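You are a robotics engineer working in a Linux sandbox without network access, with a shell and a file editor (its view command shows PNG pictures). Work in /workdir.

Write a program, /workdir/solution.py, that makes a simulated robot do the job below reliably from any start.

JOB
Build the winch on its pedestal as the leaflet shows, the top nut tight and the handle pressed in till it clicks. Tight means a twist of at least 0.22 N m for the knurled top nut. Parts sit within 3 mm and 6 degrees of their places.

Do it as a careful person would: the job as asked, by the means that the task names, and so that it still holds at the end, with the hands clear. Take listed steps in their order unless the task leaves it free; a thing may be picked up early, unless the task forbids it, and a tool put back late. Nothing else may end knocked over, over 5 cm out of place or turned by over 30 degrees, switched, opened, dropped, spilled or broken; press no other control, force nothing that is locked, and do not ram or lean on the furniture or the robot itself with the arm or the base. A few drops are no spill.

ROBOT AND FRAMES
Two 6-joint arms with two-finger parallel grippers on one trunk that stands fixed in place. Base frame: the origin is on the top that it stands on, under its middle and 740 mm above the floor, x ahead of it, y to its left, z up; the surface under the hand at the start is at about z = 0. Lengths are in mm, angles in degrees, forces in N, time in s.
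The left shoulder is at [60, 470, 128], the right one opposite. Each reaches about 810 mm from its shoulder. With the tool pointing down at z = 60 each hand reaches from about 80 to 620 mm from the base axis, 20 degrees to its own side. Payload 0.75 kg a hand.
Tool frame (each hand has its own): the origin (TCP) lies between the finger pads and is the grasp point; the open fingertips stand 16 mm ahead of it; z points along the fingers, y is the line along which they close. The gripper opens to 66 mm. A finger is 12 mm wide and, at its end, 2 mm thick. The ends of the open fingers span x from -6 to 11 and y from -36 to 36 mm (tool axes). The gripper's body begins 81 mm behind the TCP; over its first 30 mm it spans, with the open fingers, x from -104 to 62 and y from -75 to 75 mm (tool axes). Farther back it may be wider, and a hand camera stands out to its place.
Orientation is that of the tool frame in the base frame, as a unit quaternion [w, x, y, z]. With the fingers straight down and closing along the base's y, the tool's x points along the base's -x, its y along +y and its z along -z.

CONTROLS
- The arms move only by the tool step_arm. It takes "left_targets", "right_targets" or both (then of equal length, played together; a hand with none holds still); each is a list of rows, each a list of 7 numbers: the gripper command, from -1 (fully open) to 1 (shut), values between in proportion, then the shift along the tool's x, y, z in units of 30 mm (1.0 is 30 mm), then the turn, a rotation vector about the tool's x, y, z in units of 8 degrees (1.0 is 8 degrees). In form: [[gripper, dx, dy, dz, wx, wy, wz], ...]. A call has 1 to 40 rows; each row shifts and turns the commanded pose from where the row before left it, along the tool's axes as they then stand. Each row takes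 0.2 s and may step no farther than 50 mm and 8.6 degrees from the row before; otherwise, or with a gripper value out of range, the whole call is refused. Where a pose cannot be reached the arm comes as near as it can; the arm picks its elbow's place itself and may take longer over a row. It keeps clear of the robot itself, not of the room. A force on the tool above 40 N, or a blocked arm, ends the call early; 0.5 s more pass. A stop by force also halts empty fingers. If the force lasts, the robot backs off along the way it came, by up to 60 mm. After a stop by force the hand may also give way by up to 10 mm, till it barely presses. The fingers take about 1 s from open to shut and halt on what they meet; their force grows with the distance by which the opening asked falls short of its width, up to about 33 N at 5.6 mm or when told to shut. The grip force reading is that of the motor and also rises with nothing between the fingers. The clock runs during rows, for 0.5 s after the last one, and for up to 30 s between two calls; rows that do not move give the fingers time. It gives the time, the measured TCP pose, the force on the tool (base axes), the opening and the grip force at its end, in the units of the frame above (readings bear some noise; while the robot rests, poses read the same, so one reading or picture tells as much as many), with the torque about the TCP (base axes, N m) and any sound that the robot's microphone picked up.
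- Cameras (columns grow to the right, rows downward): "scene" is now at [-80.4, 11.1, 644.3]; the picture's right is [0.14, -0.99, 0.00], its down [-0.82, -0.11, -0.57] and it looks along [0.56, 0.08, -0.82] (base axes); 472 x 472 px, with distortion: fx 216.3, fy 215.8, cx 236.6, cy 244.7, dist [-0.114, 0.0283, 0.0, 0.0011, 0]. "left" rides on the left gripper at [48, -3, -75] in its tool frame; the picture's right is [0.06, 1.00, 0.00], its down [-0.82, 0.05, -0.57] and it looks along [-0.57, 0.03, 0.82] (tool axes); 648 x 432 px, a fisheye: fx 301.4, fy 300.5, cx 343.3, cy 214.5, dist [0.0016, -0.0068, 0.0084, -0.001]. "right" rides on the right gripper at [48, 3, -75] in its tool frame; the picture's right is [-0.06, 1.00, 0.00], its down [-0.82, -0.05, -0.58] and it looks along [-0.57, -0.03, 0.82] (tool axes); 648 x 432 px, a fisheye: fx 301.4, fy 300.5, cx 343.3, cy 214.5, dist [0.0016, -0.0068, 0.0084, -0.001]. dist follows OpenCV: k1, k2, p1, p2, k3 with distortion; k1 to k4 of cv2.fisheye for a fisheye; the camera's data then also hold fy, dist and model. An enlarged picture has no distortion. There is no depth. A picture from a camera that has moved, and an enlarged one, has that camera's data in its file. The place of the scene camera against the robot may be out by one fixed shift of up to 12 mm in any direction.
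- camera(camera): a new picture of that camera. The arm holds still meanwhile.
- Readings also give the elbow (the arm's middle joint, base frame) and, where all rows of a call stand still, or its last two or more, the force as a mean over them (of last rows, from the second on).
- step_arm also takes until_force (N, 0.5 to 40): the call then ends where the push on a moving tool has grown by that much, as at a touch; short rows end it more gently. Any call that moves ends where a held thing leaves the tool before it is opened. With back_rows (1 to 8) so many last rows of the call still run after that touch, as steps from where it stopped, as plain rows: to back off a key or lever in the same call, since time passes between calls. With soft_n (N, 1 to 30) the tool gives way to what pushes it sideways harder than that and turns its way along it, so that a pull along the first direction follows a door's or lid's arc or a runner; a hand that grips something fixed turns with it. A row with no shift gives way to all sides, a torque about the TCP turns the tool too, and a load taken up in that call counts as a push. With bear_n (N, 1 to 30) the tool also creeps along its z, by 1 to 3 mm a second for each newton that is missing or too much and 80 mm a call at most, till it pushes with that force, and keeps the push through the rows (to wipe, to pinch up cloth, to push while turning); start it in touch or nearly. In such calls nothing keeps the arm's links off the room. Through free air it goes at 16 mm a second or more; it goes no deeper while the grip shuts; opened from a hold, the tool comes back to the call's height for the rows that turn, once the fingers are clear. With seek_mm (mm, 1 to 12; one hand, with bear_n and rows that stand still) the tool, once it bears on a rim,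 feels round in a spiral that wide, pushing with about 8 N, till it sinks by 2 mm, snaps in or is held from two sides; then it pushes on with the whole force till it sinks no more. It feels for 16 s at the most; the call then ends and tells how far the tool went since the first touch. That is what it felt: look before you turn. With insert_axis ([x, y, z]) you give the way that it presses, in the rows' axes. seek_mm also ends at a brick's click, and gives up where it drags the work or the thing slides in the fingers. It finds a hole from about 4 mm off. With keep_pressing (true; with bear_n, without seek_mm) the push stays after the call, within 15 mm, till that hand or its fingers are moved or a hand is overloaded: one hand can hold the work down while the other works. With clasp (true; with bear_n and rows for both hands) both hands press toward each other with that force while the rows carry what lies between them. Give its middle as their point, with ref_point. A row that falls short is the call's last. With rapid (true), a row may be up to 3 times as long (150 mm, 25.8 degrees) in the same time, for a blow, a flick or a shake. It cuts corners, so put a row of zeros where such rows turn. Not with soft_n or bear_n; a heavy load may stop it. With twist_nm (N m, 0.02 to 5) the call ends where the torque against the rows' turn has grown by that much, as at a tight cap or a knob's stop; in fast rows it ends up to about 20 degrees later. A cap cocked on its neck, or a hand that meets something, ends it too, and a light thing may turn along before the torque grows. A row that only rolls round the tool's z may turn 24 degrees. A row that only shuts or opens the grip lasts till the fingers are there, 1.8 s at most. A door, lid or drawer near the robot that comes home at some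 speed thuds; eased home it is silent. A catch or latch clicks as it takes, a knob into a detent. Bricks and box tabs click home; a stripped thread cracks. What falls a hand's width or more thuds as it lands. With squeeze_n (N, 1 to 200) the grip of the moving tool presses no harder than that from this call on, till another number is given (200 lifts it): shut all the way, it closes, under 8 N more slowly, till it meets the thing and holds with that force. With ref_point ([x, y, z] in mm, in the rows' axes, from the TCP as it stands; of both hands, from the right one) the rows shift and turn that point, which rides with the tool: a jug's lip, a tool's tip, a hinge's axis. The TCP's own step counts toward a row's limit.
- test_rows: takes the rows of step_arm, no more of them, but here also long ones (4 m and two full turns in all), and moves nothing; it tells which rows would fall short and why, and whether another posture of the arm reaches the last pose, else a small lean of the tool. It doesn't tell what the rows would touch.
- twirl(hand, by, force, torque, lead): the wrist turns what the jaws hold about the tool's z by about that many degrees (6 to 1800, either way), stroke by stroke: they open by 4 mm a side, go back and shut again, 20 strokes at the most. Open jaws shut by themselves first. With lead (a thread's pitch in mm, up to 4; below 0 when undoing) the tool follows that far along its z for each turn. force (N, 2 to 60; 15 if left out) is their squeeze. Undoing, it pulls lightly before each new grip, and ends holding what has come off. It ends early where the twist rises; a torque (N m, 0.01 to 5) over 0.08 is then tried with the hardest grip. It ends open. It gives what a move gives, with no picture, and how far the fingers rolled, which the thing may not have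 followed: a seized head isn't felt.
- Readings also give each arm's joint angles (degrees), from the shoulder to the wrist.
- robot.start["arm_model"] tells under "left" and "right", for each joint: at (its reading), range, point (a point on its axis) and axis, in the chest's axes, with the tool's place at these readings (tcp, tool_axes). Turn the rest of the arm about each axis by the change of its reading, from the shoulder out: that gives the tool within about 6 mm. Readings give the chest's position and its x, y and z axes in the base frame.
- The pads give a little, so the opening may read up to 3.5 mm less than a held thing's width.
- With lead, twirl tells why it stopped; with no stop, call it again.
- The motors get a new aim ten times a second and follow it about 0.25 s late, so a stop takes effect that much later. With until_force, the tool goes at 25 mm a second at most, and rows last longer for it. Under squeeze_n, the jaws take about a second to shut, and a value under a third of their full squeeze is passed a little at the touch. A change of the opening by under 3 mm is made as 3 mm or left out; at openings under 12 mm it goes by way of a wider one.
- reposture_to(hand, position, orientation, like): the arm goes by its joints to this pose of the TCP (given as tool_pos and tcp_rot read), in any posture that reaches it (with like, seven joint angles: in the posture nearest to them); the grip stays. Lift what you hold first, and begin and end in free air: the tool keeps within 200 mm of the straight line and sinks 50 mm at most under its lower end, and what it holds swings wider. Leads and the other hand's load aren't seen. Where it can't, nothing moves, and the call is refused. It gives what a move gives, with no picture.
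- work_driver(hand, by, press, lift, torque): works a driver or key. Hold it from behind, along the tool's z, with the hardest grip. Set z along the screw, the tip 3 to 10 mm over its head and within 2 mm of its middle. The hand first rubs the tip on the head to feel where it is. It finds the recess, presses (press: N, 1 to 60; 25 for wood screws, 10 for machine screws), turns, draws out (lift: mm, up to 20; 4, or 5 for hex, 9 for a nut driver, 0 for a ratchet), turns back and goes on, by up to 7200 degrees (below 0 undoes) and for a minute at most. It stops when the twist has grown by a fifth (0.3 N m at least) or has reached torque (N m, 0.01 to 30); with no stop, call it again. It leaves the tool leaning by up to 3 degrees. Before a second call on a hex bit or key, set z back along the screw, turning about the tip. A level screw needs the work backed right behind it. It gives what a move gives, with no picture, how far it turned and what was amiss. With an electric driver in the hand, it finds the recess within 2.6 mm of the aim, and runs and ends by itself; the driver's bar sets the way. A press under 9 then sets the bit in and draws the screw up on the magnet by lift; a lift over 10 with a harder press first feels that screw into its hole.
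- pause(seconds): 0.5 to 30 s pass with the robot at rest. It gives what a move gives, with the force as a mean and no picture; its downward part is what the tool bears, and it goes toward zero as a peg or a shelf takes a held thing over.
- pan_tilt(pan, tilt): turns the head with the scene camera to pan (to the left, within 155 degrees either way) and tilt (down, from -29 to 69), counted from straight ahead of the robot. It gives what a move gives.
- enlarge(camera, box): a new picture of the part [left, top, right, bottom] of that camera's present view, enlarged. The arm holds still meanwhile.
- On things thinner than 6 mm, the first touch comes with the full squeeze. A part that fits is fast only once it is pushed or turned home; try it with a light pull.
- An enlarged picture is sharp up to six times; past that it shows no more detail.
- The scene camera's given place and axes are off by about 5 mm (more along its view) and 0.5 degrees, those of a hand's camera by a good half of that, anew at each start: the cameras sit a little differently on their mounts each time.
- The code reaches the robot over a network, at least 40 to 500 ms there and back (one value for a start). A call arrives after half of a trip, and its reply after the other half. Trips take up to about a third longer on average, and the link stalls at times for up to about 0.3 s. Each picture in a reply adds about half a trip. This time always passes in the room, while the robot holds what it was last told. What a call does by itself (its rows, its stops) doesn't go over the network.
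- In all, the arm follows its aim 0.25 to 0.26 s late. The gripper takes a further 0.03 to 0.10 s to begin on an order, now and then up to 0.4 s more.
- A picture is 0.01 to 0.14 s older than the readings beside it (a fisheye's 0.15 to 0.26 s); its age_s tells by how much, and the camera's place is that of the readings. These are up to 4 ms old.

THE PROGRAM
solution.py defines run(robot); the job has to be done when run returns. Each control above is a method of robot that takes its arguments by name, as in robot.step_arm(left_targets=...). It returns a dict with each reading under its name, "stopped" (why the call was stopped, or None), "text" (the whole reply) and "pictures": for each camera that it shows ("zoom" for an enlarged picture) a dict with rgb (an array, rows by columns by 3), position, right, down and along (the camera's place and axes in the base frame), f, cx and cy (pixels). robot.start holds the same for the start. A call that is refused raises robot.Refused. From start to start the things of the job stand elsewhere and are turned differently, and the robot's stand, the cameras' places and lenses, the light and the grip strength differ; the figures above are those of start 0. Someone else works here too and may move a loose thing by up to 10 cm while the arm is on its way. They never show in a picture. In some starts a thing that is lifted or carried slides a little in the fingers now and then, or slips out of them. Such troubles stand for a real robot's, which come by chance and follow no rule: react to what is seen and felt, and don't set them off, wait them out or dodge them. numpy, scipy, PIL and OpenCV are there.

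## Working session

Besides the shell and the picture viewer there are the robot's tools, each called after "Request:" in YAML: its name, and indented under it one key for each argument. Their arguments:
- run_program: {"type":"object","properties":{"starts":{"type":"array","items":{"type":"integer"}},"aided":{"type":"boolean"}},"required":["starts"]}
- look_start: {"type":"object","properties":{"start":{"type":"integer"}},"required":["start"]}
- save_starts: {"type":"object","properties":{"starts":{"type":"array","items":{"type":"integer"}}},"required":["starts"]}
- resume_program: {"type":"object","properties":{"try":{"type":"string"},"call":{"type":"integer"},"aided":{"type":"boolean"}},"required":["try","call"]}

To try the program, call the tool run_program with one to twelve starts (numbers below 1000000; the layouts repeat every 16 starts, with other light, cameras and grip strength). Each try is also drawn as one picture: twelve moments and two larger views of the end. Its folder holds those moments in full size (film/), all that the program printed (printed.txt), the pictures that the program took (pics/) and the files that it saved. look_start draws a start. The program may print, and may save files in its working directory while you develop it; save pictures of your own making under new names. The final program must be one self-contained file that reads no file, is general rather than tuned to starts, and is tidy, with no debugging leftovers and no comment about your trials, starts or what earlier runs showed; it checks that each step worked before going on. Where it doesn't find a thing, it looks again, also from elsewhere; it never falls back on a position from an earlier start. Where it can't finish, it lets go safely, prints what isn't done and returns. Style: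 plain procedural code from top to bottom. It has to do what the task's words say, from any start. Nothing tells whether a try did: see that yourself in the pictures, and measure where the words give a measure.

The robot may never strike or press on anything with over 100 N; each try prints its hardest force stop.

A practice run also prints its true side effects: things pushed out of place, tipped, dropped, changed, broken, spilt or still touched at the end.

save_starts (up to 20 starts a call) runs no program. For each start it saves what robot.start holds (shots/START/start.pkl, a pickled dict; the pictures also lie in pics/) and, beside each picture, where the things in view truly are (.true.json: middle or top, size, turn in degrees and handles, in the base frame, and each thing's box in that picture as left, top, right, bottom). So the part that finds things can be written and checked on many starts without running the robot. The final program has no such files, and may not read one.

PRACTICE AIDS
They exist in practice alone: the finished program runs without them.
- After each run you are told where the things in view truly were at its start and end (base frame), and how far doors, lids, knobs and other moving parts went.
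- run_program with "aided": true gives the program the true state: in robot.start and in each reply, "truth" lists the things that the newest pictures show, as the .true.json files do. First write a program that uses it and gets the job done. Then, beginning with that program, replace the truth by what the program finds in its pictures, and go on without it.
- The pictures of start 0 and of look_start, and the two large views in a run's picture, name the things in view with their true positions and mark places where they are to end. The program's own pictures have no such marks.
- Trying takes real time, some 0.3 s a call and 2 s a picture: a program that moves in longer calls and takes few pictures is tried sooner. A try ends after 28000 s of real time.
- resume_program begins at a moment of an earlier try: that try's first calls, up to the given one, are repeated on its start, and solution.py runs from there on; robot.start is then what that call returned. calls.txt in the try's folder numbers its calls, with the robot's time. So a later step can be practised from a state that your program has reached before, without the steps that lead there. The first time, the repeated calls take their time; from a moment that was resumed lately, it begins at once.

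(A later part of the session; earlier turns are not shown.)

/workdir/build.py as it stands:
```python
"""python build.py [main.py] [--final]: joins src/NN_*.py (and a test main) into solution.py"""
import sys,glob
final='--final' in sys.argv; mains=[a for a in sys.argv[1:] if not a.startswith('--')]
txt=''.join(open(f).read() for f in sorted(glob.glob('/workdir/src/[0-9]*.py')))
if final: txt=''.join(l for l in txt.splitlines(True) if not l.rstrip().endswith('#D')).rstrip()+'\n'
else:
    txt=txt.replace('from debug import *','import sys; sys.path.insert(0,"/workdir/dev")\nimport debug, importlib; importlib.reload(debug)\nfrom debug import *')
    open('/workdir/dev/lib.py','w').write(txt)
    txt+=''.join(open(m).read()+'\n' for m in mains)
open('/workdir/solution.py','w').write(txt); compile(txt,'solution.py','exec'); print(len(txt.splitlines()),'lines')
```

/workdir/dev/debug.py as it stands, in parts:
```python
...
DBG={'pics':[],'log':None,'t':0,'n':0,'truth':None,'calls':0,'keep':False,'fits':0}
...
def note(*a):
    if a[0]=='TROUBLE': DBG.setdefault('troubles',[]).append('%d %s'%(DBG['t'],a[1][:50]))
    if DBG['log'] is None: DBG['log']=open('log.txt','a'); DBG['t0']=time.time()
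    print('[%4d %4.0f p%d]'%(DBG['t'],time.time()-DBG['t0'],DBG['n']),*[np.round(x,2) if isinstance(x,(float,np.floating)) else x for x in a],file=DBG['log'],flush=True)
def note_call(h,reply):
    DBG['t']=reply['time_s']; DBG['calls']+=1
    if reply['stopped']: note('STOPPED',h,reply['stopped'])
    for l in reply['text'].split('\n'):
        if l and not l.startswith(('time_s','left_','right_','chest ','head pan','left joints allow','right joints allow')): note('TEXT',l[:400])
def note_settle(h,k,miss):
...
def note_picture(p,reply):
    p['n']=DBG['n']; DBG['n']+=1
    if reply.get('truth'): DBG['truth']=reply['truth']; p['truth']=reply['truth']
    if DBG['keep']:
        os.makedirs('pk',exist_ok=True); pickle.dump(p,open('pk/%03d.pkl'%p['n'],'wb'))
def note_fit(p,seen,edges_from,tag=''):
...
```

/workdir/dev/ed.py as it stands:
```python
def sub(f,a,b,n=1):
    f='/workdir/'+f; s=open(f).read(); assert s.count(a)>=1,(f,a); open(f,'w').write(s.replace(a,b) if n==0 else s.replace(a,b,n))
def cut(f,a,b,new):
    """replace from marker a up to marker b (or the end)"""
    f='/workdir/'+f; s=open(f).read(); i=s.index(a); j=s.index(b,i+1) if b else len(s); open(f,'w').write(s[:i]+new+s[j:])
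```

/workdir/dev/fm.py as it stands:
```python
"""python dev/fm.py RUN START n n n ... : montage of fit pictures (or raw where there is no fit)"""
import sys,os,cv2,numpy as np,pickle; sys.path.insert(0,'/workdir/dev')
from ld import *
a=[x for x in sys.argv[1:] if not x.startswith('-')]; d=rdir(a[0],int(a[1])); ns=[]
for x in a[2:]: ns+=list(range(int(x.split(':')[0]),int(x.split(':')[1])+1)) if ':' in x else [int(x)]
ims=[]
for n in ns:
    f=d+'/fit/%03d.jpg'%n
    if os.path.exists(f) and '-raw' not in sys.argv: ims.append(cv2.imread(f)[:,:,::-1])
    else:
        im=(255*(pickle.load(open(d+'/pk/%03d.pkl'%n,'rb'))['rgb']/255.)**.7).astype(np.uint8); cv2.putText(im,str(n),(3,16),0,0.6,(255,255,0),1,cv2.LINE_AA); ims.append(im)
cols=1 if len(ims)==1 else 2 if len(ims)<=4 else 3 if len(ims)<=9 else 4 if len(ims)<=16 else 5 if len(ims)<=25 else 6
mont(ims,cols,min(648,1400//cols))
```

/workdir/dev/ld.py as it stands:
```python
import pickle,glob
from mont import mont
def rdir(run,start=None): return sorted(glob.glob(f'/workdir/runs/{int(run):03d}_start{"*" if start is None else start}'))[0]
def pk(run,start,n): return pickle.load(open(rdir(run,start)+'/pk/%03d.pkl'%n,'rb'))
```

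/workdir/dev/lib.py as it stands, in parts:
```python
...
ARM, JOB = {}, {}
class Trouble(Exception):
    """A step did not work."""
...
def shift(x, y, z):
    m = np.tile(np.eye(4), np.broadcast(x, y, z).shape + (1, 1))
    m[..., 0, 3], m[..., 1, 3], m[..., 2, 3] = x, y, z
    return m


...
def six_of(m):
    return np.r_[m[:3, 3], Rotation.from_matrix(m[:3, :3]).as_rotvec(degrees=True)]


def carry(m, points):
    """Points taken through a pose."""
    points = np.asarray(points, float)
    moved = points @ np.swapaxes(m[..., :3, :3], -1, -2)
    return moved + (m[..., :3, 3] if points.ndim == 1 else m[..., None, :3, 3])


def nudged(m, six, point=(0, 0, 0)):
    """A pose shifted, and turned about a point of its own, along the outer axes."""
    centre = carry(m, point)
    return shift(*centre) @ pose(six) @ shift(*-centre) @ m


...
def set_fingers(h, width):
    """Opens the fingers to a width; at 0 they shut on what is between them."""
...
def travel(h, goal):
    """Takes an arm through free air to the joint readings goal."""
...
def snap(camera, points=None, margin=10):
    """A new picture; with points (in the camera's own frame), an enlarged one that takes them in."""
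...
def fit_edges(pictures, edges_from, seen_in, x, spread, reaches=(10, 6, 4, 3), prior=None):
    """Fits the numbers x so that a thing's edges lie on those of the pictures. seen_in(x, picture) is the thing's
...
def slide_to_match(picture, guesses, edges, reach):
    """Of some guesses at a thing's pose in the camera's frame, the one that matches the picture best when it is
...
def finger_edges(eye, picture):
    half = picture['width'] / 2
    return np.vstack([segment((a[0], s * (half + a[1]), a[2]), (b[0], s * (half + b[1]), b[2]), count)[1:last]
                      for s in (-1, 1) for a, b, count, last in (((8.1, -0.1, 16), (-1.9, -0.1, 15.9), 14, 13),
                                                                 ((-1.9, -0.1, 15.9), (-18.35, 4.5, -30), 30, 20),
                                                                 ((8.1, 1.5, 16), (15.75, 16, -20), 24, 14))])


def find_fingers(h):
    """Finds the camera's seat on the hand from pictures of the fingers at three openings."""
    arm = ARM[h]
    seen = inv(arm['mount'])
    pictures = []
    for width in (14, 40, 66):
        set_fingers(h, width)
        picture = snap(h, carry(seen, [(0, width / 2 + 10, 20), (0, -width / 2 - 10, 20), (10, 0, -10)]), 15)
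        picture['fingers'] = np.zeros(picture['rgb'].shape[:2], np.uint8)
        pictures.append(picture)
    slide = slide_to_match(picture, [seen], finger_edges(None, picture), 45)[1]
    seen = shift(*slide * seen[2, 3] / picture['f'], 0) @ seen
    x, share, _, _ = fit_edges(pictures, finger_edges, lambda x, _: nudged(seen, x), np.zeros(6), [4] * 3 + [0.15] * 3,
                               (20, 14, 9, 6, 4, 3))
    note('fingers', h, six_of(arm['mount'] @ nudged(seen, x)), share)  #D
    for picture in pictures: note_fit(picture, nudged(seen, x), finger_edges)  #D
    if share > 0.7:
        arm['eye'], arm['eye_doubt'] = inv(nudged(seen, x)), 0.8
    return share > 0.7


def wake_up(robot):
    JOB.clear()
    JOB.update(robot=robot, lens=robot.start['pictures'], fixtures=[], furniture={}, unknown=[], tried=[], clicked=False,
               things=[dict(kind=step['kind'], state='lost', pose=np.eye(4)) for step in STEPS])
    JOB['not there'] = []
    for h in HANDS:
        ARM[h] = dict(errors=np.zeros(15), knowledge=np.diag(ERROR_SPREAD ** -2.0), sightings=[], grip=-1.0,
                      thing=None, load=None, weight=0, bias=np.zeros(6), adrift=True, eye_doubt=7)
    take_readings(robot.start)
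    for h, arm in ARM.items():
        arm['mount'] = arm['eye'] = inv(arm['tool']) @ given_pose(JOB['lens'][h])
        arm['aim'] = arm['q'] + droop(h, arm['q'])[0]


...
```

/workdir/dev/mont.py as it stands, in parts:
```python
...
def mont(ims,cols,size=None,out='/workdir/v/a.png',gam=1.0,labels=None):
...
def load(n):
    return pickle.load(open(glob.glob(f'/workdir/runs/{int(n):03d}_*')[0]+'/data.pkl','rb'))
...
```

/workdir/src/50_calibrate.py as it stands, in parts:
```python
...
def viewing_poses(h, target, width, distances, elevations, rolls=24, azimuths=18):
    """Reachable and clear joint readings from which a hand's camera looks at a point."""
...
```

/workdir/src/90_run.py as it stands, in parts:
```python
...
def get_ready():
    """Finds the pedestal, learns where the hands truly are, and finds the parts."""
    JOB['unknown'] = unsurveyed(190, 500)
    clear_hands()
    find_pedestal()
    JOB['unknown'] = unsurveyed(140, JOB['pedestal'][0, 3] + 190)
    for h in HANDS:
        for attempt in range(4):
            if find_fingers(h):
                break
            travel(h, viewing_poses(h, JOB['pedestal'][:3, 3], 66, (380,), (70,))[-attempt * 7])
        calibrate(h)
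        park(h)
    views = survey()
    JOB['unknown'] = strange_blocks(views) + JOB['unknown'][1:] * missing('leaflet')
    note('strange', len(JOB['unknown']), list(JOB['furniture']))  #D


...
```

```bash
cd /workdir && sed -i "s/'left joints allow','right joints allow')/'left joints allow','right joints allow','stops so far','stopped in')/" dev/debug.py && cat > dev/lg.sh <<'EOF'
#!/bin/sh
# lg.sh RUN START FROM TO [all]   (at most 70 lines)
f=/workdir/runs/$(printf %03d $1)_start$2/log.txt
if [ -z "$5" ]; then X="guess|sight|arm |  press|  slide|measure|  push|stops so far|at grip|\] over|\] find"; else X="guess|sight|arm |stops so far"; fi
grep '^\[' $f | grep -v -E "$X" | awk -v a=$3 -v b=$4 '{s=$0; sub(/^\[ */,"",s); split(s,p," "); if (p[1]+0>=a && p[1]+0<=b) print}' | cut -c1-170 | head -${N:-70}
EOF
dev/lg.sh 39 1 494 546 all; dev/lg.sh 39 1 552 592 all; dev/lg.sh 39 1 837 945 all; python dev/fm.py 39 1 112 113 114 115 143 144 145 146
```

```text
[ 494  258 p111] measure gear [-0.68  0.34  0.09  0.   -0.    8.89] 0.81 136
[ 494  258 p111] measure gear [ -0.5   -0.3    0.04   0.     0.   -11.3 ] 0.71 136
[ 494  258 p111] measure gear [ -1.07  -0.72   0.07   0.     0.   -11.28] 0.78 136
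[ 494  258 p111] find gear [119.9  -69.31   6.09] 0.0 0.87
[ 494  258 p111] PLAN gear [119.9  -69.31   0.09] left lean 30 score 26.9 {'seat_spin': 270.0, 'release': 1.0} 
[ 506  261 p112] measure gear [-0.15  1.85  0.15  0.   -0.    0.34] 0.77 136
[ 511  263 p113] measure gear [-0.49  0.86  0.02  0.   -0.   -0.16] 0.72 131
[ 541  269 p113] at grip 12 [ 1.36 -1.84  3.82  0.1   0.01 -0.22]
[ 542  270 p113] STOPPED left stopped in row 1 (left hand): the force on the tool passed its limit at 41 N (the readings are from after the stop); the commanded pose is n
[ 542  270 p113] TEXT stopped in row 1 (left hand): the force on the tool passed its limit at 41 N (the readings are from after the stop); the commanded pose is now the m
[ 542  270 p113] gripped gear 37.6 0.0 [ 3.53 -3.53  4.04 -0.38 -0.41  0.21]
[ 546  270 p113] TROUBLE the fingers did not shut well on the gear
[ 546  270 p113] STATE trouble546 t=546.30
[ 552  272 p113] PLAN gear [119.27 -66.6    0.25] left lean -40 score 25.0 {'seat_spin': 90.0, 'release': 1.0} 
[ 563  275 p114] measure gear [ 0.64  0.58 -0.13 -0.   -0.    3.24] 0.82 136
[ 571  277 p115] measure gear [-0.48  0.86 -0.67  0.   -0.    0.04] 0.85 136
[ 591  281 p115] at grip 8 [ 0.44  0.66  0.72  0.45 -0.86  0.17]
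[ 592  282 p115] gripped gear 29.9 33.2 [-3.99  0.26  0.81  0.45 -0.71 -0.41]
[ 837  374 p142] measure pawl [ 0.09 -0.58  0.01  0.    0.   -6.82] 0.94 82
[ 837  374 p142] measure pawl [ 0.32 -0.03  0.06  0.    0.    2.43] 0.93 82
[ 837  375 p142] measure pawl [ 0.1  -0.39  0.05  0.    0.   -2.71] 0.94 82
[ 837  375 p142] measure pawl [-5.04 -0.09 -0.9  -0.    0.   87.49] 0.43 68
[ 837  375 p142] measure pawl [ 4.    1.24  0.1  -0.03  0.    0.26] 0.6 60
[ 837  375 p142] measure pawl [ 3.4   2.06 -0.11  0.03  0.01  0.42] 0.48 60
[ 837  375 p142] measure pawl [-1.4  -3.85 -1.22  0.04  0.08 -0.28] 0.47 60
[ 837  375 p142] measure pawl [-1.83  0.23 -1.01 -0.01  0.01 -0.05] 0.35 68
[ 837  375 p142] measure pawl [   0.95   -0.39    0.1    -0.     -0.   -152.49] 0.49 82
[ 837  375 p142] find pawl [ 137.24 -101.4     7.01] 0.0 0.92
[ 837  375 p142] PLAN pawl [ 137.24 -101.4     0.01] left lean 30 score 24.6 {'seat_spin': 0.0, 'release': 1.0} 
[ 852  378 p143] measure pawl [-0.57 -0.13  1.09 -0.   -0.   -0.37] 0.85 82
[ 857  380 p144] measure pawl [-0.27  0.75 -0.23 -0.    0.   -0.09] 0.95 62
[ 872  383 p144] at grip 4 [0.51 0.64 0.34 0.07 0.04 0.09]
[ 873  384 p144] gripped pawl 15.8 32.3 [ 0.03  0.47  0.64 -0.1   0.24  0.24]
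[ 882  388 p146] measure pedestal [-0.99 -0.57  0.71  0.02  0.    0.  ] 0.88 48
[ 892  391 p146] over 4 [-0.36 -0.1   0.53  0.18 -0.03 -0.13]
[ 894  392 p146]   press [-1.26  0.74  3.82  0.63  0.31 -0.28] [ 1.23 -1.29  0.35] [-1.5  1.4 -0.1]
[ 896  392 p146]   press [-0.31 -0.21  3.73  0.48  0.11 -0.21] [ 0.92 -0.71 -3.1 ] [-3.8  3.6  5.4]
[ 898  393 p146]   press [-0.3  -0.23  3.73  0.36  0.02 -0.33] [ 0.64 -0.37 -5.58] [-3.4  5.5  4.9]
[ 899  394 p146]   press [-0.3  -0.23  3.73  0.36  0.02 -0.33] [ 0.51 -0.18 -5.46] [-3.7  5.9  5.1]
[ 901  394 p146]   press [-0.31 -0.3   3.73  0.46  0.07 -0.36] [-0.26  0.23 -6.04] [-1.5  3.5  6.2]
[ 903  395 p146]   press [-0.45 -0.32  3.74  0.39  0.16 -0.47] [ 0.68  0.18 -5.32] [-1.2  2.4  4.1]
[ 905  397 p148] measure pedestal [-1.69 -0.22  1.36  0.05 -0.01 -0.  ] 0.82 49
[ 929  404 p148] over 12 [ 0.11 -0.42  0.15  0.3  -0.22 -0.  ]
[ 930  404 p148]   press [-1.02  0.31  3.59  0.33  0.16 -0.19] [ 1.46 -0.5   0.71] [ 1.6 -1.4 -0.1]
[ 932  405 p148]   press [-0.13 -0.33  3.27  0.25 -0.12 -0.01] [ 1.17 -0.22 -2.25] [0.2 1.1 2.6]
[ 934  405 p148]   press [-0.02 -0.55  3.28  0.11 -0.22 -0.24] [ 0.8   0.1  -4.84] [-1.5  1.3  2.8]
[ 935  406 p148]   press [ 0.03 -0.64  3.19  0.16 -0.07 -0.27] [-0.49  1.   -5.73] [-0.2  1.1  3.8]
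[ 937  406 p148]   press [-0.01 -0.73  3.2   0.23  0.12 -0.17] [-1.12  1.36 -5.95] [ 2.  -0.1  5.8]
[ 939  407 p148]   press [ 0.   -0.73  3.2   0.26  0.13 -0.07] [-0.59  1.32 -5.44] [1.3 0.3 5.3]
[ 941  409 p150] measure pedestal [-0.63 -0.13  1.12  0.04  0.02 -0.  ] 0.81 54Traceback (most recent call last):
  File "/workdir/dev/fm.py", line 11, in <module>
    im=(255*(pickle.load(open(d+'/pk/%03d.pkl'%n,'rb'))['rgb']/255.)**.7).astype(np.uint8); cv2.putText(im,str(n),(3,16),0,0.6,(255,255,0),1,cv2.LINE_AA); ims.append(im)
                         ~~~~^^^^^^^^^^^^^^^^^^^^^^^^^
FileNotFoundError: [Errno 2] No such file or directory: '/workdir/runs/039_start1/pk/144.pkl'
```

View /workdir/v/a.png

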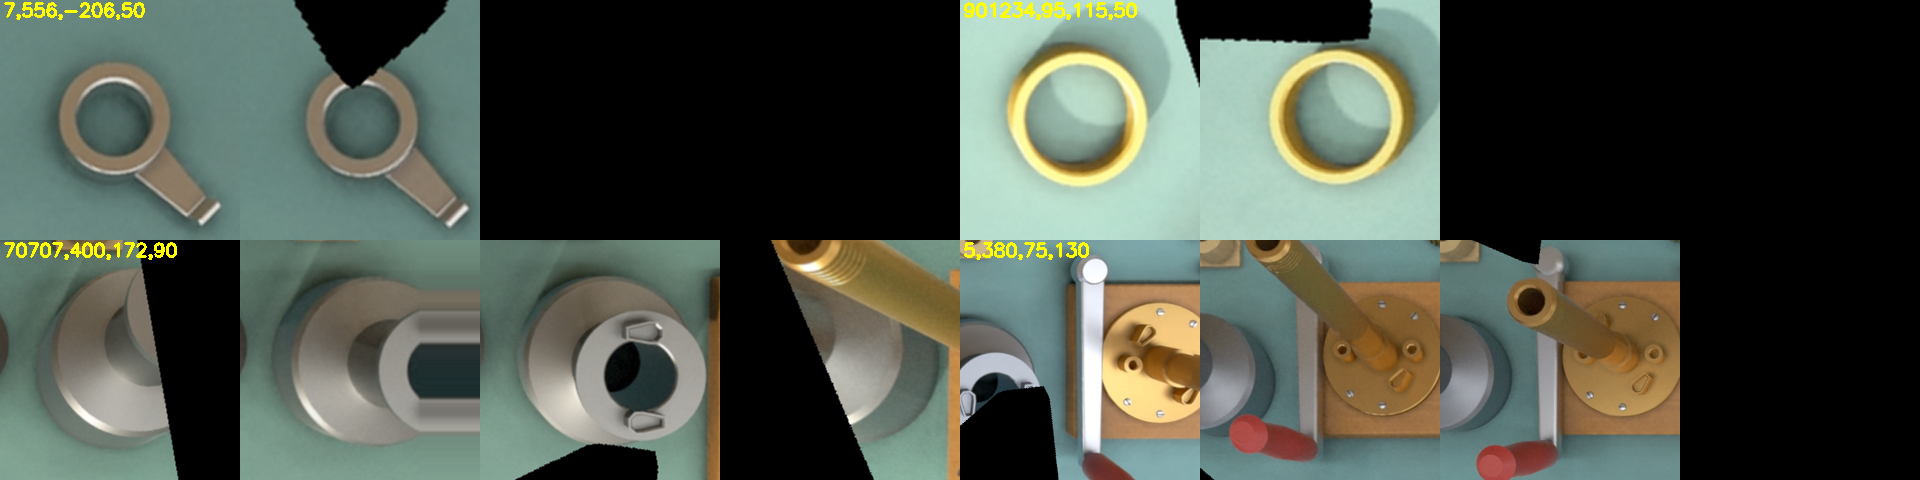

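```bash
cd /workdir && cat dev/fm.py; ls runs/039_start1/pics | head -5; ls runs/039_start1/pics | wc -l; ls runs/039_start1/fit | sed -n 20,60p | tr '\n' ' '
```

```text
"""python dev/fm.py RUN START n n n ... : montage of fit pictures (or raw where there is no fit)"""
import sys,os,cv2,numpy as np,pickle; sys.path.insert(0,'/workdir/dev')
from ld import *
a=[x for x in sys.argv[1:] if not x.startswith('-')]; d=rdir(a[0],int(a[1])); ns=[]
for x in a[2:]: ns+=list(range(int(x.split(':')[0]),int(x.split(':')[1])+1)) if ':' in x else [int(x)]
ims=[]
for n in ns:
    f=d+'/fit/%03d.jpg'%n
    if os.path.exists(f) and '-raw' not in sys.argv: ims.append(cv2.imread(f)[:,:,::-1])
    else:
        im=(255*(pickle.load(open(d+'/pk/%03d.pkl'%n,'rb'))['rgb']/255.)**.7).astype(np.uint8); cv2.putText(im,str(n),(3,16),0,0.6,(255,255,0),1,cv2.LINE_AA); ims.append(im)
cols=1 if len(ims)==1 else 2 if len(ims)<=4 else 3 if len(ims)<=9 else 4 if len(ims)<=16 else 5 if len(ims)<=25 else 6
mont(ims,cols,min(648,1400//cols))
000_left.json
000_left.png
000_right.json
000_right.png
000_scene.json
444
020.jpg 021.jpg 022.jpg 023.jpg 024.jpg 025.jpg 026.jpg 027.jpg 028.jpg 029.jpg 030.jpg 031.jpg 032.jpg 033.jpg 034.jpg 035.jpg 036.jpg 037.jpg 038.jpg 087.jpg 088.jpg 090.jpg 091.jpg 092.jpg 093.jpg 094.jpg 095.jpg 096.jpg 097.jpg 098.jpg 111.jpg 112.jpg 113.jpg 114.jpg 115.jpg 116.jpg 117.jpg 118.jpg 119.jpg 120.jpg 121.jpg 
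```

```bash
cd /workdir && ls runs/039_start1/pics | sed -n 280,300p | tr '\n' ' '; cat > dev/fm.py <<'EOF'
"""python dev/fm.py RUN START [-raw] n a:b ... : montage of fit pictures (or raw where there is no fit)"""
import sys,os,cv2,glob,numpy as np,pickle; sys.path.insert(0,'/workdir/dev')
from ld import *
a=[x for x in sys.argv[1:] if not x.startswith('-')]; d=rdir(a[0],int(a[1])); ns=[]
for x in a[2:]: ns+=list(range(int(x.split(':')[0]),int(x.split(':')[1])+1)) if ':' in x else [int(x)]
ims=[]
for n in ns:
    f=d+'/fit/%03d.jpg'%n
    r=d+'/fit/%03d_raw.jpg'%n
    if os.path.exists(f) and '-raw' not in sys.argv: ims.append(cv2.imread(f)[:,:,::-1])
    elif os.path.exists(r):
        im=(255*(cv2.imread(r)[:,:,::-1]/255.)**.7).astype(np.uint8); cv2.putText(im,str(n),(3,16),0,0.6,(255,255,0),1,cv2.LINE_AA); ims.append(im)
    else: print('no picture',n)
cols=len(ims) if len(ims)<=3 else 2 if len(ims)==4 else 3 if len(ims)<=6 else 4 if len(ims)<=16 else 5 if len(ims)<=25 else 6
mont(ims,cols,min(500,1400//cols))
EOF
python - <<'EOF'
import sys; sys.path.insert(0,'/workdir/dev')
from ed import *
import re
s=open('/workdir/dev/debug.py').read()
s=s.replace("    if DBG['keep']:\n","    os.makedirs('fit',exist_ok=True); cv2.imwrite('fit/%03d_raw.jpg'%p['n'],p['rgb'][:,:,::-1],[cv2.IMWRITE_JPEG_QUALITY,92])\n    if DBG['keep']:\n")
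open('/workdir/dev/debug.py','w').write(s)
EOF
python dev/fm.py 39 1 111 112 113 114 142 143 144 145 146 147
```

```text
2034_zoom.png 2044_zoom.json 2044_zoom.png 2045_zoom.json 2045_zoom.png 2121_zoom.json 2121_zoom.png 2122_zoom.json 2122_zoom.png 218_zoom.json 218_zoom.png 221_zoom.json 221_zoom.png 2233_zoom.json 2233_zoom.png 225_zoom.json 225_zoom.png 236_zoom.json 236_zoom.png 237_zoom.json 237_zoom.png no picture 144
no picture 146
```

View /workdir/v/a.png

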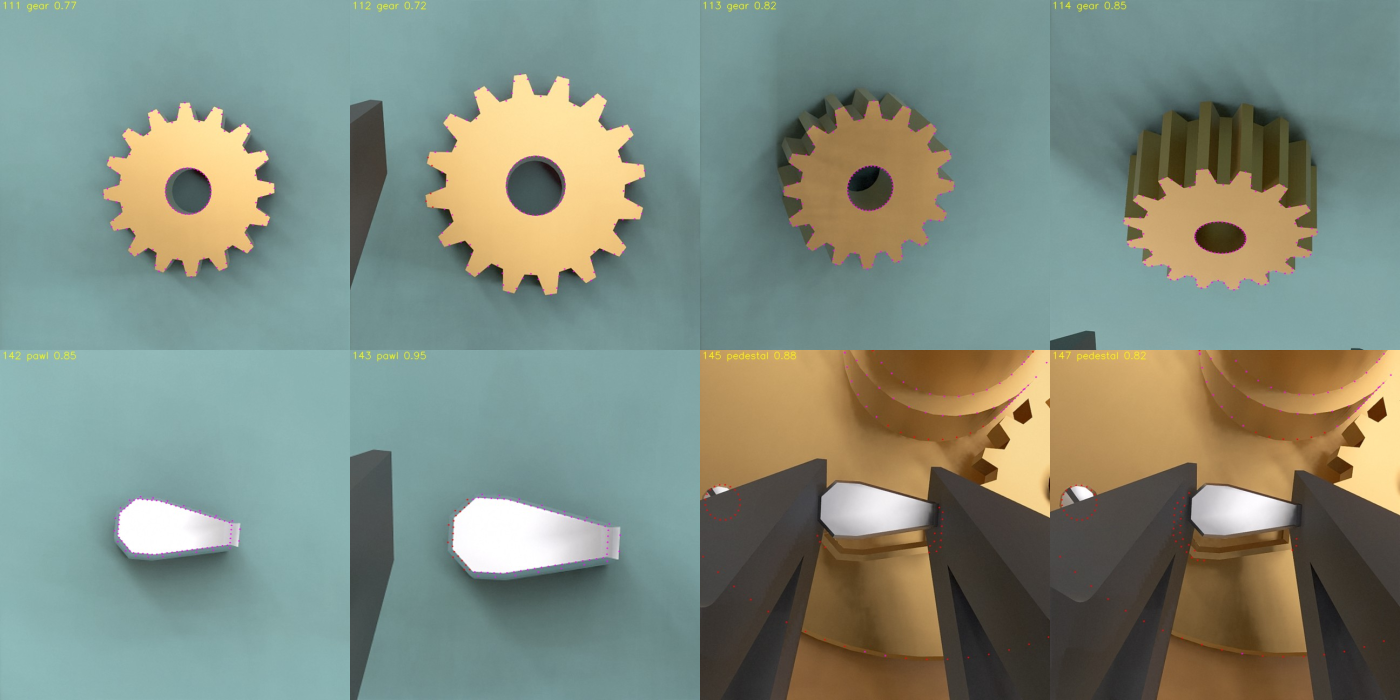

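```bash
cd /workdir && grep fingers runs/039_start*/log.txt | cut -c1-150; python dev/fm.py 39 1 2 3 4 5 6 7 8 9 10 11 12 13
```

```text
runs/039_start0/log.txt:[  15    3 p5] fingers left [-0.14  1.22  1.25  0.26 -0.05  0.01] 0.93
runs/039_start0/log.txt:[  81   29 p19] fingers right [ 6.84  1.   -2.84 -0.06 -0.01 -0.08] 0.84
runs/039_start1/log.txt:[  18    3 p5] fingers left [ 0.14 -1.81 -1.3   0.24 -0.01 -0.33] 0.46
runs/039_start1/log.txt:[  31    8 p8] fingers left [ 0.18 -1.85 -1.46  0.14 -0.02 -0.37] 0.37
runs/039_start1/log.txt:[  49   13 p11] fingers left [ 0.09 -1.8  -1.13  0.08 -0.03 -0.34] 0.43
runs/039_start1/log.txt:[  59   17 p14] fingers left [ 0.44 -1.87 -2.06  0.29 -0.02 -0.39] 0.4
runs/039_start1/log.txt:[ 146   48 p28] fingers right [-0.31  0.6   0.   -0.02 -0.03 -0.28] 0.83
runs/039_start1/log.txt:[ 546  270 p113] TROUBLE the fingers did not shut well on the gear
runs/039_start4/log.txt:[  15    3 p5] fingers left [ 2.07  0.07 -0.27 -0.09 -0.09  0.12] 0.93
runs/039_start4/log.txt:[  82   29 p19] fingers right [ 0.56  1.66  0.91  0.03  0.03 -0.41] 0.95
runs/039_start5/log.txt:[  14    3 p5] fingers left [-3.21 -0.41 -0.61  0.26 -0.03 -0.25] 0.8
runs/039_start5/log.txt:[  93   32 p19] fingers right [ 0.42  0.69 -5.81  0.03 -0.1  -0.21] 0.9
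```

View /workdir/v/a.png

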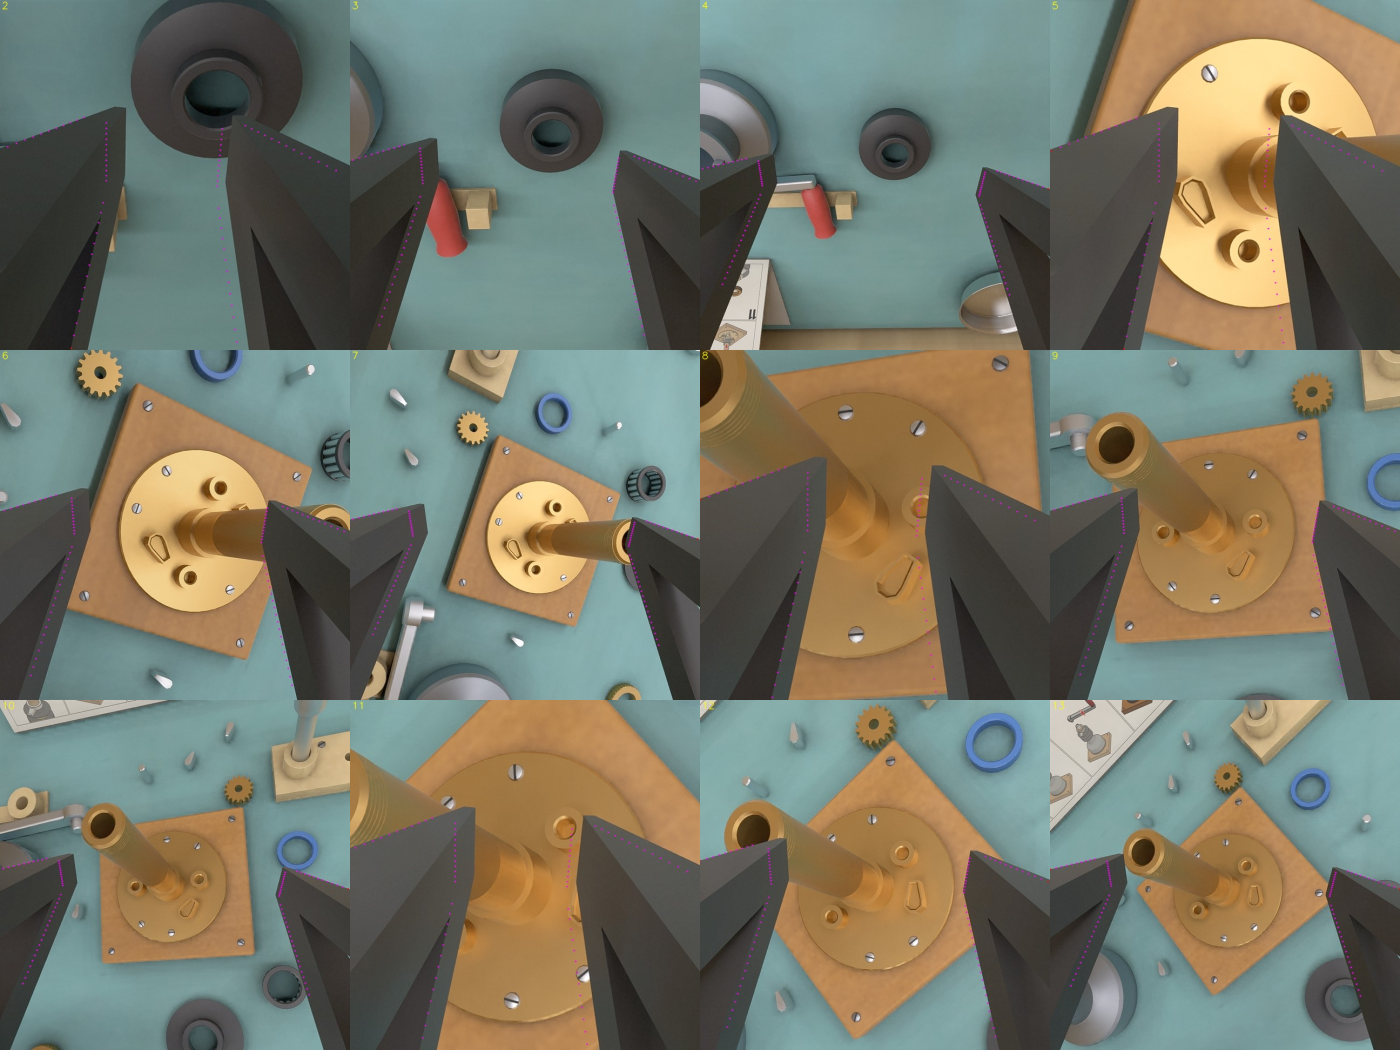

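```bash
cd /workdir && cat runs/039_start1/pics/$(ls runs/039_start1/pics | grep zoom.json | sort -n | sed -n 2p); ls runs/039_start1/pics | grep zoom.json | sort -n | head -8 | tr '\n' ' '; head -30 runs/039_start1/calls.txt | tr '\n' ';'; cat dev/ld.py; ls runs | tail -32 | tr '\n' ' '; df -h /workdir | tail -1; du -sh runs
```

```text
{"position": [190.9, 457.0, 365.2], "right": [0.0319, 0.9995, -0.0078], "down": [0.7433, -0.0185, 0.6686], "along": [0.6681, -0.0272, -0.7435], "f": 1472.5, "cx": 336.0, "cy": 509.7, "age_s": 0.197}009_zoom.json 011_zoom.json 014_zoom.json 016_zoom.json 020_zoom.json 022_zoom.json 025_zoom.json 030_zoom.json 1 1.0 s reposture_to;2 4.0 s step_arm;3 5.2 s reposture_to;4 8.9 s step_arm;5 10.6 s pan_tilt;6 11.0 s camera;7 11.6 s enlarge;8 13.9 s step_arm;9 14.3 s enlarge;10 16.3 s step_arm;11 16.8 s enlarge;12 18.6 s step_arm;13 19.1 s enlarge;14 24.6 s step_arm;15 26.5 s step_arm;16 27.0 s enlarge;17 28.9 s step_arm;18 29.3 s enlarge;19 31.4 s step_arm;20 31.7 s enlarge;21 41.0 s step_arm;22 43.2 s step_arm;23 45.1 s step_arm;24 45.5 s enlarge;25 47.4 s step_arm;26 47.8 s enlarge;27 49.7 s step_arm;28 50.1 s enlarge;29 53.2 s step_arm;30 55.1 s step_arm;import pickle,glob
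from mont import mont
def rdir(run,start=None): return sorted(glob.glob(f'/workdir/runs/{int(run):03d}_start{"*" if start is None else start}'))[0]
def pk(run,start,n): return pickle.load(open(rdir(run,start)+'/pk/%03d.pkl'%n,'rb'))
027_start13 027_start14 027_start15 027_start7 027_start8 028_start2 029_start2 030_start2 031_start2 032_start2 033_start2 035_start30303 035_start33 035_start606 035_start70707 035_start789012 035_start901234 036_start7 037_start0 037_start30303 037_start33 037_start5 037_start606 037_start70707 037_start789012 037_start901234 038_start2 038_start3 039_start0 039_start1 039_start4 039_start5 /dev/vda        252G  5.7G   76G   7% /
3.7G	runs
```

```bash
cd /workdir && python - <<'EOF'
import sys; sys.path.insert(0,'dev')
from ed import *
cut('src/50_calibrate.py','def find_fingers(h):','def wake_up','''def find_fingers(h):
    """Finds the camera's seat on the hand from pictures of the fingers at three openings."""
    arm = ARM[h]
    seen = inv(arm['mount'])
    pictures, fits = [], []
    for width in (14, 40, 66):
        set_fingers(h, width)
        picture = snap(h, carry(seen, [(0, width / 2 + 12, 20), (0, -width / 2 - 12, 20), (10, 0, -10)]), 20)
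        picture['fingers'] = np.zeros(picture['rgb'].shape[:2], np.uint8)
        pictures.append(picture)
    for picture in pictures:
        guesses = shift(*np.outer(seen[:3, 3], np.linspace(-0.15, 0.15, 31))) @ seen
        index, slide, _ = slide_to_match(picture, guesses, finger_edges(None, picture), 0.12 * picture['f'])
        guess = shift(*slide * guesses[index, 2, 3] / picture['f'], 0) @ guesses[index]
        x, share, _, _ = fit_edges(pictures, finger_edges, lambda x, _: nudged(guess, x), np.zeros(6), [4] * 3 + [0.15] * 3,
                                   (20, 14, 9, 6, 4, 3))
        fits.append((share, nudged(guess, x)))
        note('fingers', h, six_of(arm['mount'] @ fits[-1][1]), share)  #D
    share, seen = max(fits, key=lambda fit: fit[0])
    for picture in pictures: note_fit(picture, seen, finger_edges)  #D
    if share > 0.65:
        arm['eye'], arm['eye_doubt'] = inv(seen), 0.8
    return share > 0.65


''')
EOF
python build.py; cat > /tmp/ff.py <<'EOF'
import sys,glob,json,os,pickle; sys.path.insert(0,'/workdir/dev')
os.makedirs('/tmp/ff',exist_ok=True); os.chdir('/tmp/ff')
import lib; from lib import *
S=pickle.load(open('/workdir/shots/101/start.pkl','rb'))
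class R: start=S
wake_up(R())
out=[]
lib.note=lambda *a: out.append(a)
lib.note_fit=lambda *a:None
for d in sorted(glob.glob('/workdir/runs/03[5-9]_*')):
    fs=sorted(glob.glob(d+'/pics/*_zoom.json'),key=lambda f:int(os.path.basename(f).split('_')[0]))[:40]
    J=[json.load(open(f)) for f in fs]; k=0; seen=set()
    while k<len(J)-2:
        if all(norm(np.array(J[k]['position'])-J[k+i]['position'])<3 for i in (1,2)) and J[k]['f']>J[k+1]['f']*1.1>J[k+2]['f']*1.15:
            h='left' if J[k]['position'][1]>0 else 'right'
            P=[dict(J[k+i],rgb=cv2.imread(fs[k+i][:-4]+'png')[:,:,::-1],width=w,camera=h) for i,w in enumerate((14,40,66))]
            lib.snap=lambda *a:P.pop(0); lib.set_fingers=lambda *a:None
            out.clear(); find_fingers(h)
            print(d[-14:],h,*['%s %.2f'%(np.round(o[2][:3],1),o[3]) for o in out]); k+=3
        else: k+=1
EOF
python /tmp/ff.py
```

```text
2104 lines
035_start30303 right [-8.1  5.  10.5] 0.40 [-0.6  9.2 -6.6] 0.15 [ -1.3 -10.3  -5.6] 0.22
035_start30303 right [1.2 7.7 2.1] 0.20 [-2.1  9.7 -2.9] 0.12 [  1.3  -8.3 -15.4] 0.50
ns/035_start33 right [15.  -8.1 -6. ] 0.00 [  0.8 -10.6  -8.2] 0.40 [ -1.3  -9.2 -15.5] 0.24
s/035_start606 right [-3.8  5.4  1.6] 0.30 [-7.9 10.1  9.5] 0.39 [  0.4  -9.2 -18.7] 0.28
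s/035_start606 right [-8.2 10.3 10. ] 0.32 [ 8.8  9.4 -9.9] 0.17 [  1.7 -10.2  -9.2] 0.33
035_start70707 right [15.1 -8.2 -5.9] 0.00 [12.7 -8.1 -7.5] 0.33 [-12.7 -11.9   6.7] 0.44
35_start789012 right [-4.4  9.6 12.2] 0.18 [14.6  6.7 -6.3] 0.06 [  9.5  -6.1 -15.2] 0.28
35_start789012 right [-6.9 10.9  9.8] 0.18 [-5.7  9.3 -5.7] 0.09 [  1.4  -9.  -15.7] 0.50
35_start901234 right [13.5  5.7 -6. ] 0.30 [-7.6 11.   2.9] 0.48 [12.5 -8.  -6.9] 0.46
35_start901234 right [-11.2  10.2   5. ] 0.27 [  7.4   8.7 -21.4] 0.29 [  0.4  -9.  -16.5] 0.42
uns/036_start7 left [-1.8 -1.3  1.6] 0.72 [-1.8 -1.3  1.6] 0.71 [-1.8 -1.3  1.6] 0.72
uns/036_start7 right [-0.4  1.3  3.2] 0.60 [-0.4  1.3  3.2] 0.60 [-0.4  1.3  3.2] 0.60
uns/037_start0 left [0.5 0.7 1.2] 0.70 [0.5 0.7 1.2] 0.70 [0.5 0.7 1.2] 0.70
uns/037_start0 right [ 6.4  1.3 -1.9] 0.83 [ 6.4  1.3 -1.9] 0.83 [ 6.4  1.3 -1.9] 0.83
037_start30303 left [-1.7  0.8  3. ] 0.77 [-1.7  0.8  3. ] 0.76 [-1.7  0.8  3. ] 0.76
037_start30303 right [ 1.4 -2.   2. ] 0.75 [ 1.4 -2.   2. ] 0.75 [ 1.4 -2.   2. ] 0.75
ns/037_start33 left [ 1.  -2.6  3. ] 0.56 [ 1.  -2.6  3. ] 0.56 [ 1.  -2.6  3. ] 0.56
ns/037_start33 right [-2.8  2.2 -0.5] 0.81 [-2.8  2.2 -0.5] 0.81 [-2.8  2.2 -0.5] 0.81
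uns/037_start5 left [-3.   0.6  0.2] 0.76 [-2.9  0.6  0.2] 0.75 [-2.9  0.6  0.2] 0.75
uns/037_start5 right [-0.1  0.3 -6. ] 0.57 [-0.1  0.3 -6. ] 0.56 [-0.1  0.3 -6. ] 0.57
s/037_start606 left [-2.5 -0.7  5.4] 0.84 [-2.5 -0.7  5.4] 0.83 [-2.5 -0.7  5.4] 0.83
s/037_start606 right [-0.3 -0.4  1.9] 0.78 [-0.3 -0.4  1.9] 0.78 [-0.3 -0.4  1.9] 0.78
037_start70707 left [0.8 1.8 3.5] 0.80 [0.8 1.8 3.4] 0.80 [0.8 1.8 3.4] 0.80
037_start70707 right [ 0.4  1.4 -4.1] 0.69 [ 0.4  1.4 -4.1] 0.69 [ 0.4  1.4 -4.1] 0.69
37_start789012 left [ 2.5  0.5 -1.2] 0.75 [ 2.5  0.5 -1.2] 0.75 [ 2.5  0.5 -1.2] 0.75
37_start789012 right [-4.9 -0.5  7.8] 0.76 [-4.9 -0.5  7.8] 0.76 [-4.9 -0.5  7.8] 0.76
37_start901234 left [-1.3  1.3  6.6] 0.70 [-1.3  1.3  6.6] 0.70 [-1.3  1.3  6.6] 0.70
37_start901234 right [2.1 2.9 0. ] 0.76 [2.1 2.9 0. ] 0.76 [2.1 2.9 0. ] 0.76
uns/038_start2 left [ 2.2  2.3 -1.6] 0.91 [ 2.2  2.3 -1.6] 0.91 [ 2.2  2.3 -1.6] 0.91
uns/038_start2 right [ 0.7  3.2 -0.5] 0.92 [ 0.7  3.2 -0.5] 0.92 [ 0.7  3.2 -0.5] 0.92
uns/038_start3 left [ 3.2 -1.7 -0.9] 0.65 [ 3.2 -1.7 -0.9] 0.64 [ 3.2 -1.7 -0.9] 0.64
uns/038_start3 right [-0.7 -1.3 -0.7] 0.82 [-0.7 -1.3 -0.7] 0.82 [-0.7 -1.3 -0.7] 0.82
uns/039_start0 left [0.5 0.7 1.3] 0.74 [0.5 0.7 1.3] 0.74 [0.5 0.7 1.3] 0.74
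uns/039_start0 right [ 6.4  1.3 -1.9] 0.83 [ 6.4  1.3 -1.9] 0.83 [ 6.4  1.3 -1.9] 0.83
uns/039_start1 left [-2.3 -0.5  6.9] 0.73 [-2.3 -0.5  6.9] 0.73 [-2.3 -0.5  6.9] 0.73
uns/039_start1 left [-2.7 -0.5  7.7] 0.81 [-2.7 -0.5  7.7] 0.80 [-2.7 -0.5  7.7] 0.80
uns/039_start1 right [-4.3 -1.9 10.3] 0.19 [ 1.9 -0.4  6.1] 0.27 [ 2.4 -0.3  7.4] 0.27
uns/039_start1 right [-3.4 -1.8 11.2] 0.22 [-1.4 -2.4 13.3] 0.27 [-1.6 -3.6 16.5] 0.31
uns/039_start1 right [0.3 0.4 0.1] 0.61 [0.3 0.4 0.1] 0.61 [0.3 0.4 0.1] 0.61
uns/039_start4 left [1.3 0.1 0.1] 0.75 [1.3 0.1 0.1] 0.75 [1.3 0.1 0.1] 0.76
uns/039_start4 right [0.5 1.4 1.3] 0.68 [0.5 1.4 1.3] 0.68 [0.5 1.4 1.3] 0.68
uns/039_start5 left [-3.   0.6  0.2] 0.75 [-2.9  0.6  0.2] 0.75 [-2.9  0.6  0.2] 0.75
uns/039_start5 right [-0.1  0.3 -6. ] 0.59 [-0.1  0.3 -6. ] 0.58 [-0.1  0.3 -6. ] 0.59
```

```bash
cd /workdir && python - <<'EOF'
import sys; sys.path.insert(0,'dev')
from ed import *
cut('src/50_calibrate.py','def find_fingers(h):','def wake_up','''def sight_fingers(h):
    """The hand's pose in its camera's frame, from pictures of the fingers at three openings, and how well that fits."""
    seen, pictures = inv(ARM[h]['mount']), []
    for width in (14, 40, 66):
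        set_fingers(h, width)
        picture = snap(h, carry(seen, [(0, width / 2 + 12, 20), (0, -width / 2 - 12, 20), (10, 0, -10)]), 20)
        pictures.append(dict(picture, fingers=np.zeros(picture['rgb'].shape[:2], np.uint8)))
    picture, guesses = pictures[1], shift(*np.outer(seen[:3, 3], np.linspace(-0.15, 0.15, 31))) @ seen
    index, slide, _ = slide_to_match(picture, guesses, finger_edges(None, picture), 0.12 * picture['f'])
    seen = shift(*slide * guesses[index, 2, 3] / picture['f'], 0) @ guesses[index]
    x, share, _, _ = fit_edges(pictures, finger_edges, lambda x, _: nudged(seen, x), np.zeros(6), [4] * 3 + [0.15] * 3,
                               (20, 14, 9, 6, 4, 3))
    note('fingers', h, six_of(ARM[h]['mount'] @ nudged(seen, x)), share)  #D
    for picture in pictures: note_fit(picture, nudged(seen, x), finger_edges)  #D
    return nudged(seen, x), share


def find_fingers(h):
    """Finds the camera's seat on the hand, against other backgrounds if need be."""
    sightings = [sight_fingers(h)]
    while sightings[-1][1] < 0.7 and len(sightings) < 5:
        options = viewing_poses(h, JOB['pedestal'][:3, 3], 66, (380,), (70,))
        travel(h, options[len(sightings) * len(options) // 5])
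        sightings.append(sight_fingers(h))
    seen, share = max(sightings, key=lambda sighting: sighting[1])
    if share < 0.5:
        raise Trouble('the %s camera does not see its fingers well' % h)
    ARM[h].update(eye=inv(seen), eye_doubt=0.8)


''')
sub('src/90_run.py','''        for attempt in range(4):
            if find_fingers(h):
                break
            travel(h, viewing_poses(h, JOB['pedestal'][:3, 3], 66, (380,), (70,))[-attempt * 7])
''','''        find_fingers(h)
''')
EOF
dev/lg.sh 39 5 200 700; grep find runs/039_start5/log.txt | cut -c1-100 | tail -24
```

```text
[ 238  180 p86] strange 0 ['leaflet', 'rack', 'stand']
[ 238  180 p86] STATE step00 t=238.10
[ 238  182 p86] PLAN pin [ 414.61 -163.86    0.09] right lean 0 score 65.9 {} [190.  25.]
[ 286  192 p88] gripped pin 6.7 33.1 [ 0.41 -0.43  0.14 -0.22  0.37  0.03]
[ 309  199 p89] PLAN pin [189.82  24.72   0.  ] left lean 35 score 31.9 {'seat_spin': 240.0, 'release': 1.0} 
[ 331  205 p91] gripped pin 6.7 33.2 [-0.03  0.72  0.03  0.15  0.15 -0.11]
[ 359  215 p93] in at attempt 0
[ 364  217 p94] inspect pin True [-0.05  0.63  0.41  0.   -0.    0.  ]
[ 364  217 p94] STATE step01 t=364.40
[ 364  217 p94] PLAN pin [ 666.27 -292.61    0.23] right lean 35 score 33.0 {'seat_spin': 90.0, 'release': 1.0} 
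[ 389  223 p96] gripped pin 6.7 32.9 [-0.47  0.1  -0.03  0.25 -0.32  0.15]
[ 408  231 p98] in at attempt 0
[ 414  233 p99] inspect pin True [-0.19 -1.99 -1.04 -0.   -0.   -0.  ]
[ 414  233 p99] STATE step02 t=414.80
[ 414  234 p99] PLAN gear [526.41 -48.82   0.09] left lean -40 score 22.5 {'seat_spin': 67.5, 'release': 1.0} 
[ 430  239 p101] TROUBLE the gear is not where it was
[ 430  239 p101] STATE trouble430 t=430.80
[ 457  254 p113] PLAN gear [ 406.09 -244.27   -0.08] right lean 0 score 49.9 {} [140.  25.]
[ 487  262 p115] gripped gear 30.0 33.0 [-0.04  0.14  0.18  0.07  0.35  0.23]
[ 513  273 p116] PLAN gear [140.36  24.43   0.  ] left lean -40 score 24.0 {'seat_spin': 67.5, 'release': 1.0} 
[ 543  282 p118] gripped gear 30.3 33.6 [ 0.01  0.68 -0.36 -0.12 -0.4  -0.36]
[ 545  282 p118] TROUBLE the gear slipped out
[ 545  282 p118] STATE trouble545 t=545.20
[ 572  296 p130] PLAN gear [140.35  26.93   0.06] left lean 35 score 23.8 {'seat_spin': 225.0, 'release': 1.0} 
[ 609  305 p132] gripped gear 30.0 33.1 [-0.02 -0.18 -0.46 -0.7   0.47  0.16]
[ 635  316 p134] in at attempt 0
[ 642  319 p135] inspect gear True [-0.49 -0.24 -0.51  0.   -0.   -0.05]
[ 642  319 p135] STATE step03 t=642.60
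[ 642  321 p135] TROUBLE no way to bring the gear in
[ 642  321 p135] STATE trouble642 t=642.60
[ 648  323 p135] TROUBLE no way to bring the gear in
[ 648  323 p135] STATE trouble648 t=648.50
[ 648  324 p135] TROUBLE no way to bring the gear in
[ 648  324 p135] STATE trouble648 t=648.50
[ 648  326 p135] TROUBLE no way to bring the gear in
[ 648  326 p135] STATE trouble648 t=648.50
[ 648  327 p135] TROUBLE no way to bring the gear in
[ 648  327 p135] STATE trouble648 t=648.50
[ 648  329 p135] TROUBLE no way to bring the gear in
[ 648  329 p135] STATE trouble648 t=648.50
[ 648  330 p135] TROUBLE no way to bring the gear in
[ 648  330 p135] STATE trouble648 t=648.50
[ 648  332 p135] TROUBLE no way to bring the gear in
[ 648  332 p135] STATE trouble648 t=648.50
[ 648  332 p135] END 3
[ 238  156 p86] find drum [363.62 191.9   44.83] 0.0 0.71
[ 238  160 p86] find handle [475.67  77.15  22.06] 5.01 0.75
[ 238  171 p86] find flat jaw [186.08 293.97   6.47] 0.0 0.88
[ 238  171 p86] find deep jaw [130.42 158.14  16.39] 0.0 0.74
[ 238  171 p86] find spindle [ 494.   -143.09   64.93] 0.0 0.71
[ 238  177 p86] find cage [ 260.51 -243.46   11.74] 0.0 0.93
[ 238  177 p86] find cage [152.9  -71.6   11.99] 0.0 0.89
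[ 238  177 p86] find spacer [ 572.56 -274.22    4.8 ] 0.0 0.86
[ 238  177 p86] find gear [526.41 -48.82   6.09] 0.0 0.84
[ 238  177 p86] find feeder [ 403.18 -376.91    4.59] 0.0 0.8
[ 238  177 p86] find ring [331.42 462.     4.52] 0.0 0.8
[ 238  177 p86] find nut [321.85 335.56   6.02] 0.0 0.78
[ 238  177 p86] find gear [ 406.09 -244.27    5.92] 0.0 0.78
[ 238  177 p86] find washer [ 496.07 -300.36   14.95] 0.0 0.65
[ 238  180 p86] find pawl [ 263.52 -343.68    7.08] 0.0 0.92
[ 238  180 p86] find pawl [480.65 -62.9    7.07] 0.0 0.92
[ 238  180 p86] find pawl [ 439.31 -134.36    7.08] 0.0 0.89
[ 238  180 p86] find pawl [ 286.77 -137.89    7.08] 0.0 0.89
[ 238  180 p86] find pin [ 414.61 -163.86   15.09] 0.0 0.84
[ 238  180 p86] find pin [ 666.27 -292.61   15.23] 0.0 0.83
[ 457  253 p113] find gear [ 551.94 -124.72    6.13] 0.0 0.75
[ 572  296 p130] find gear [140.35  26.93   6.06] 0.0 0.78
```

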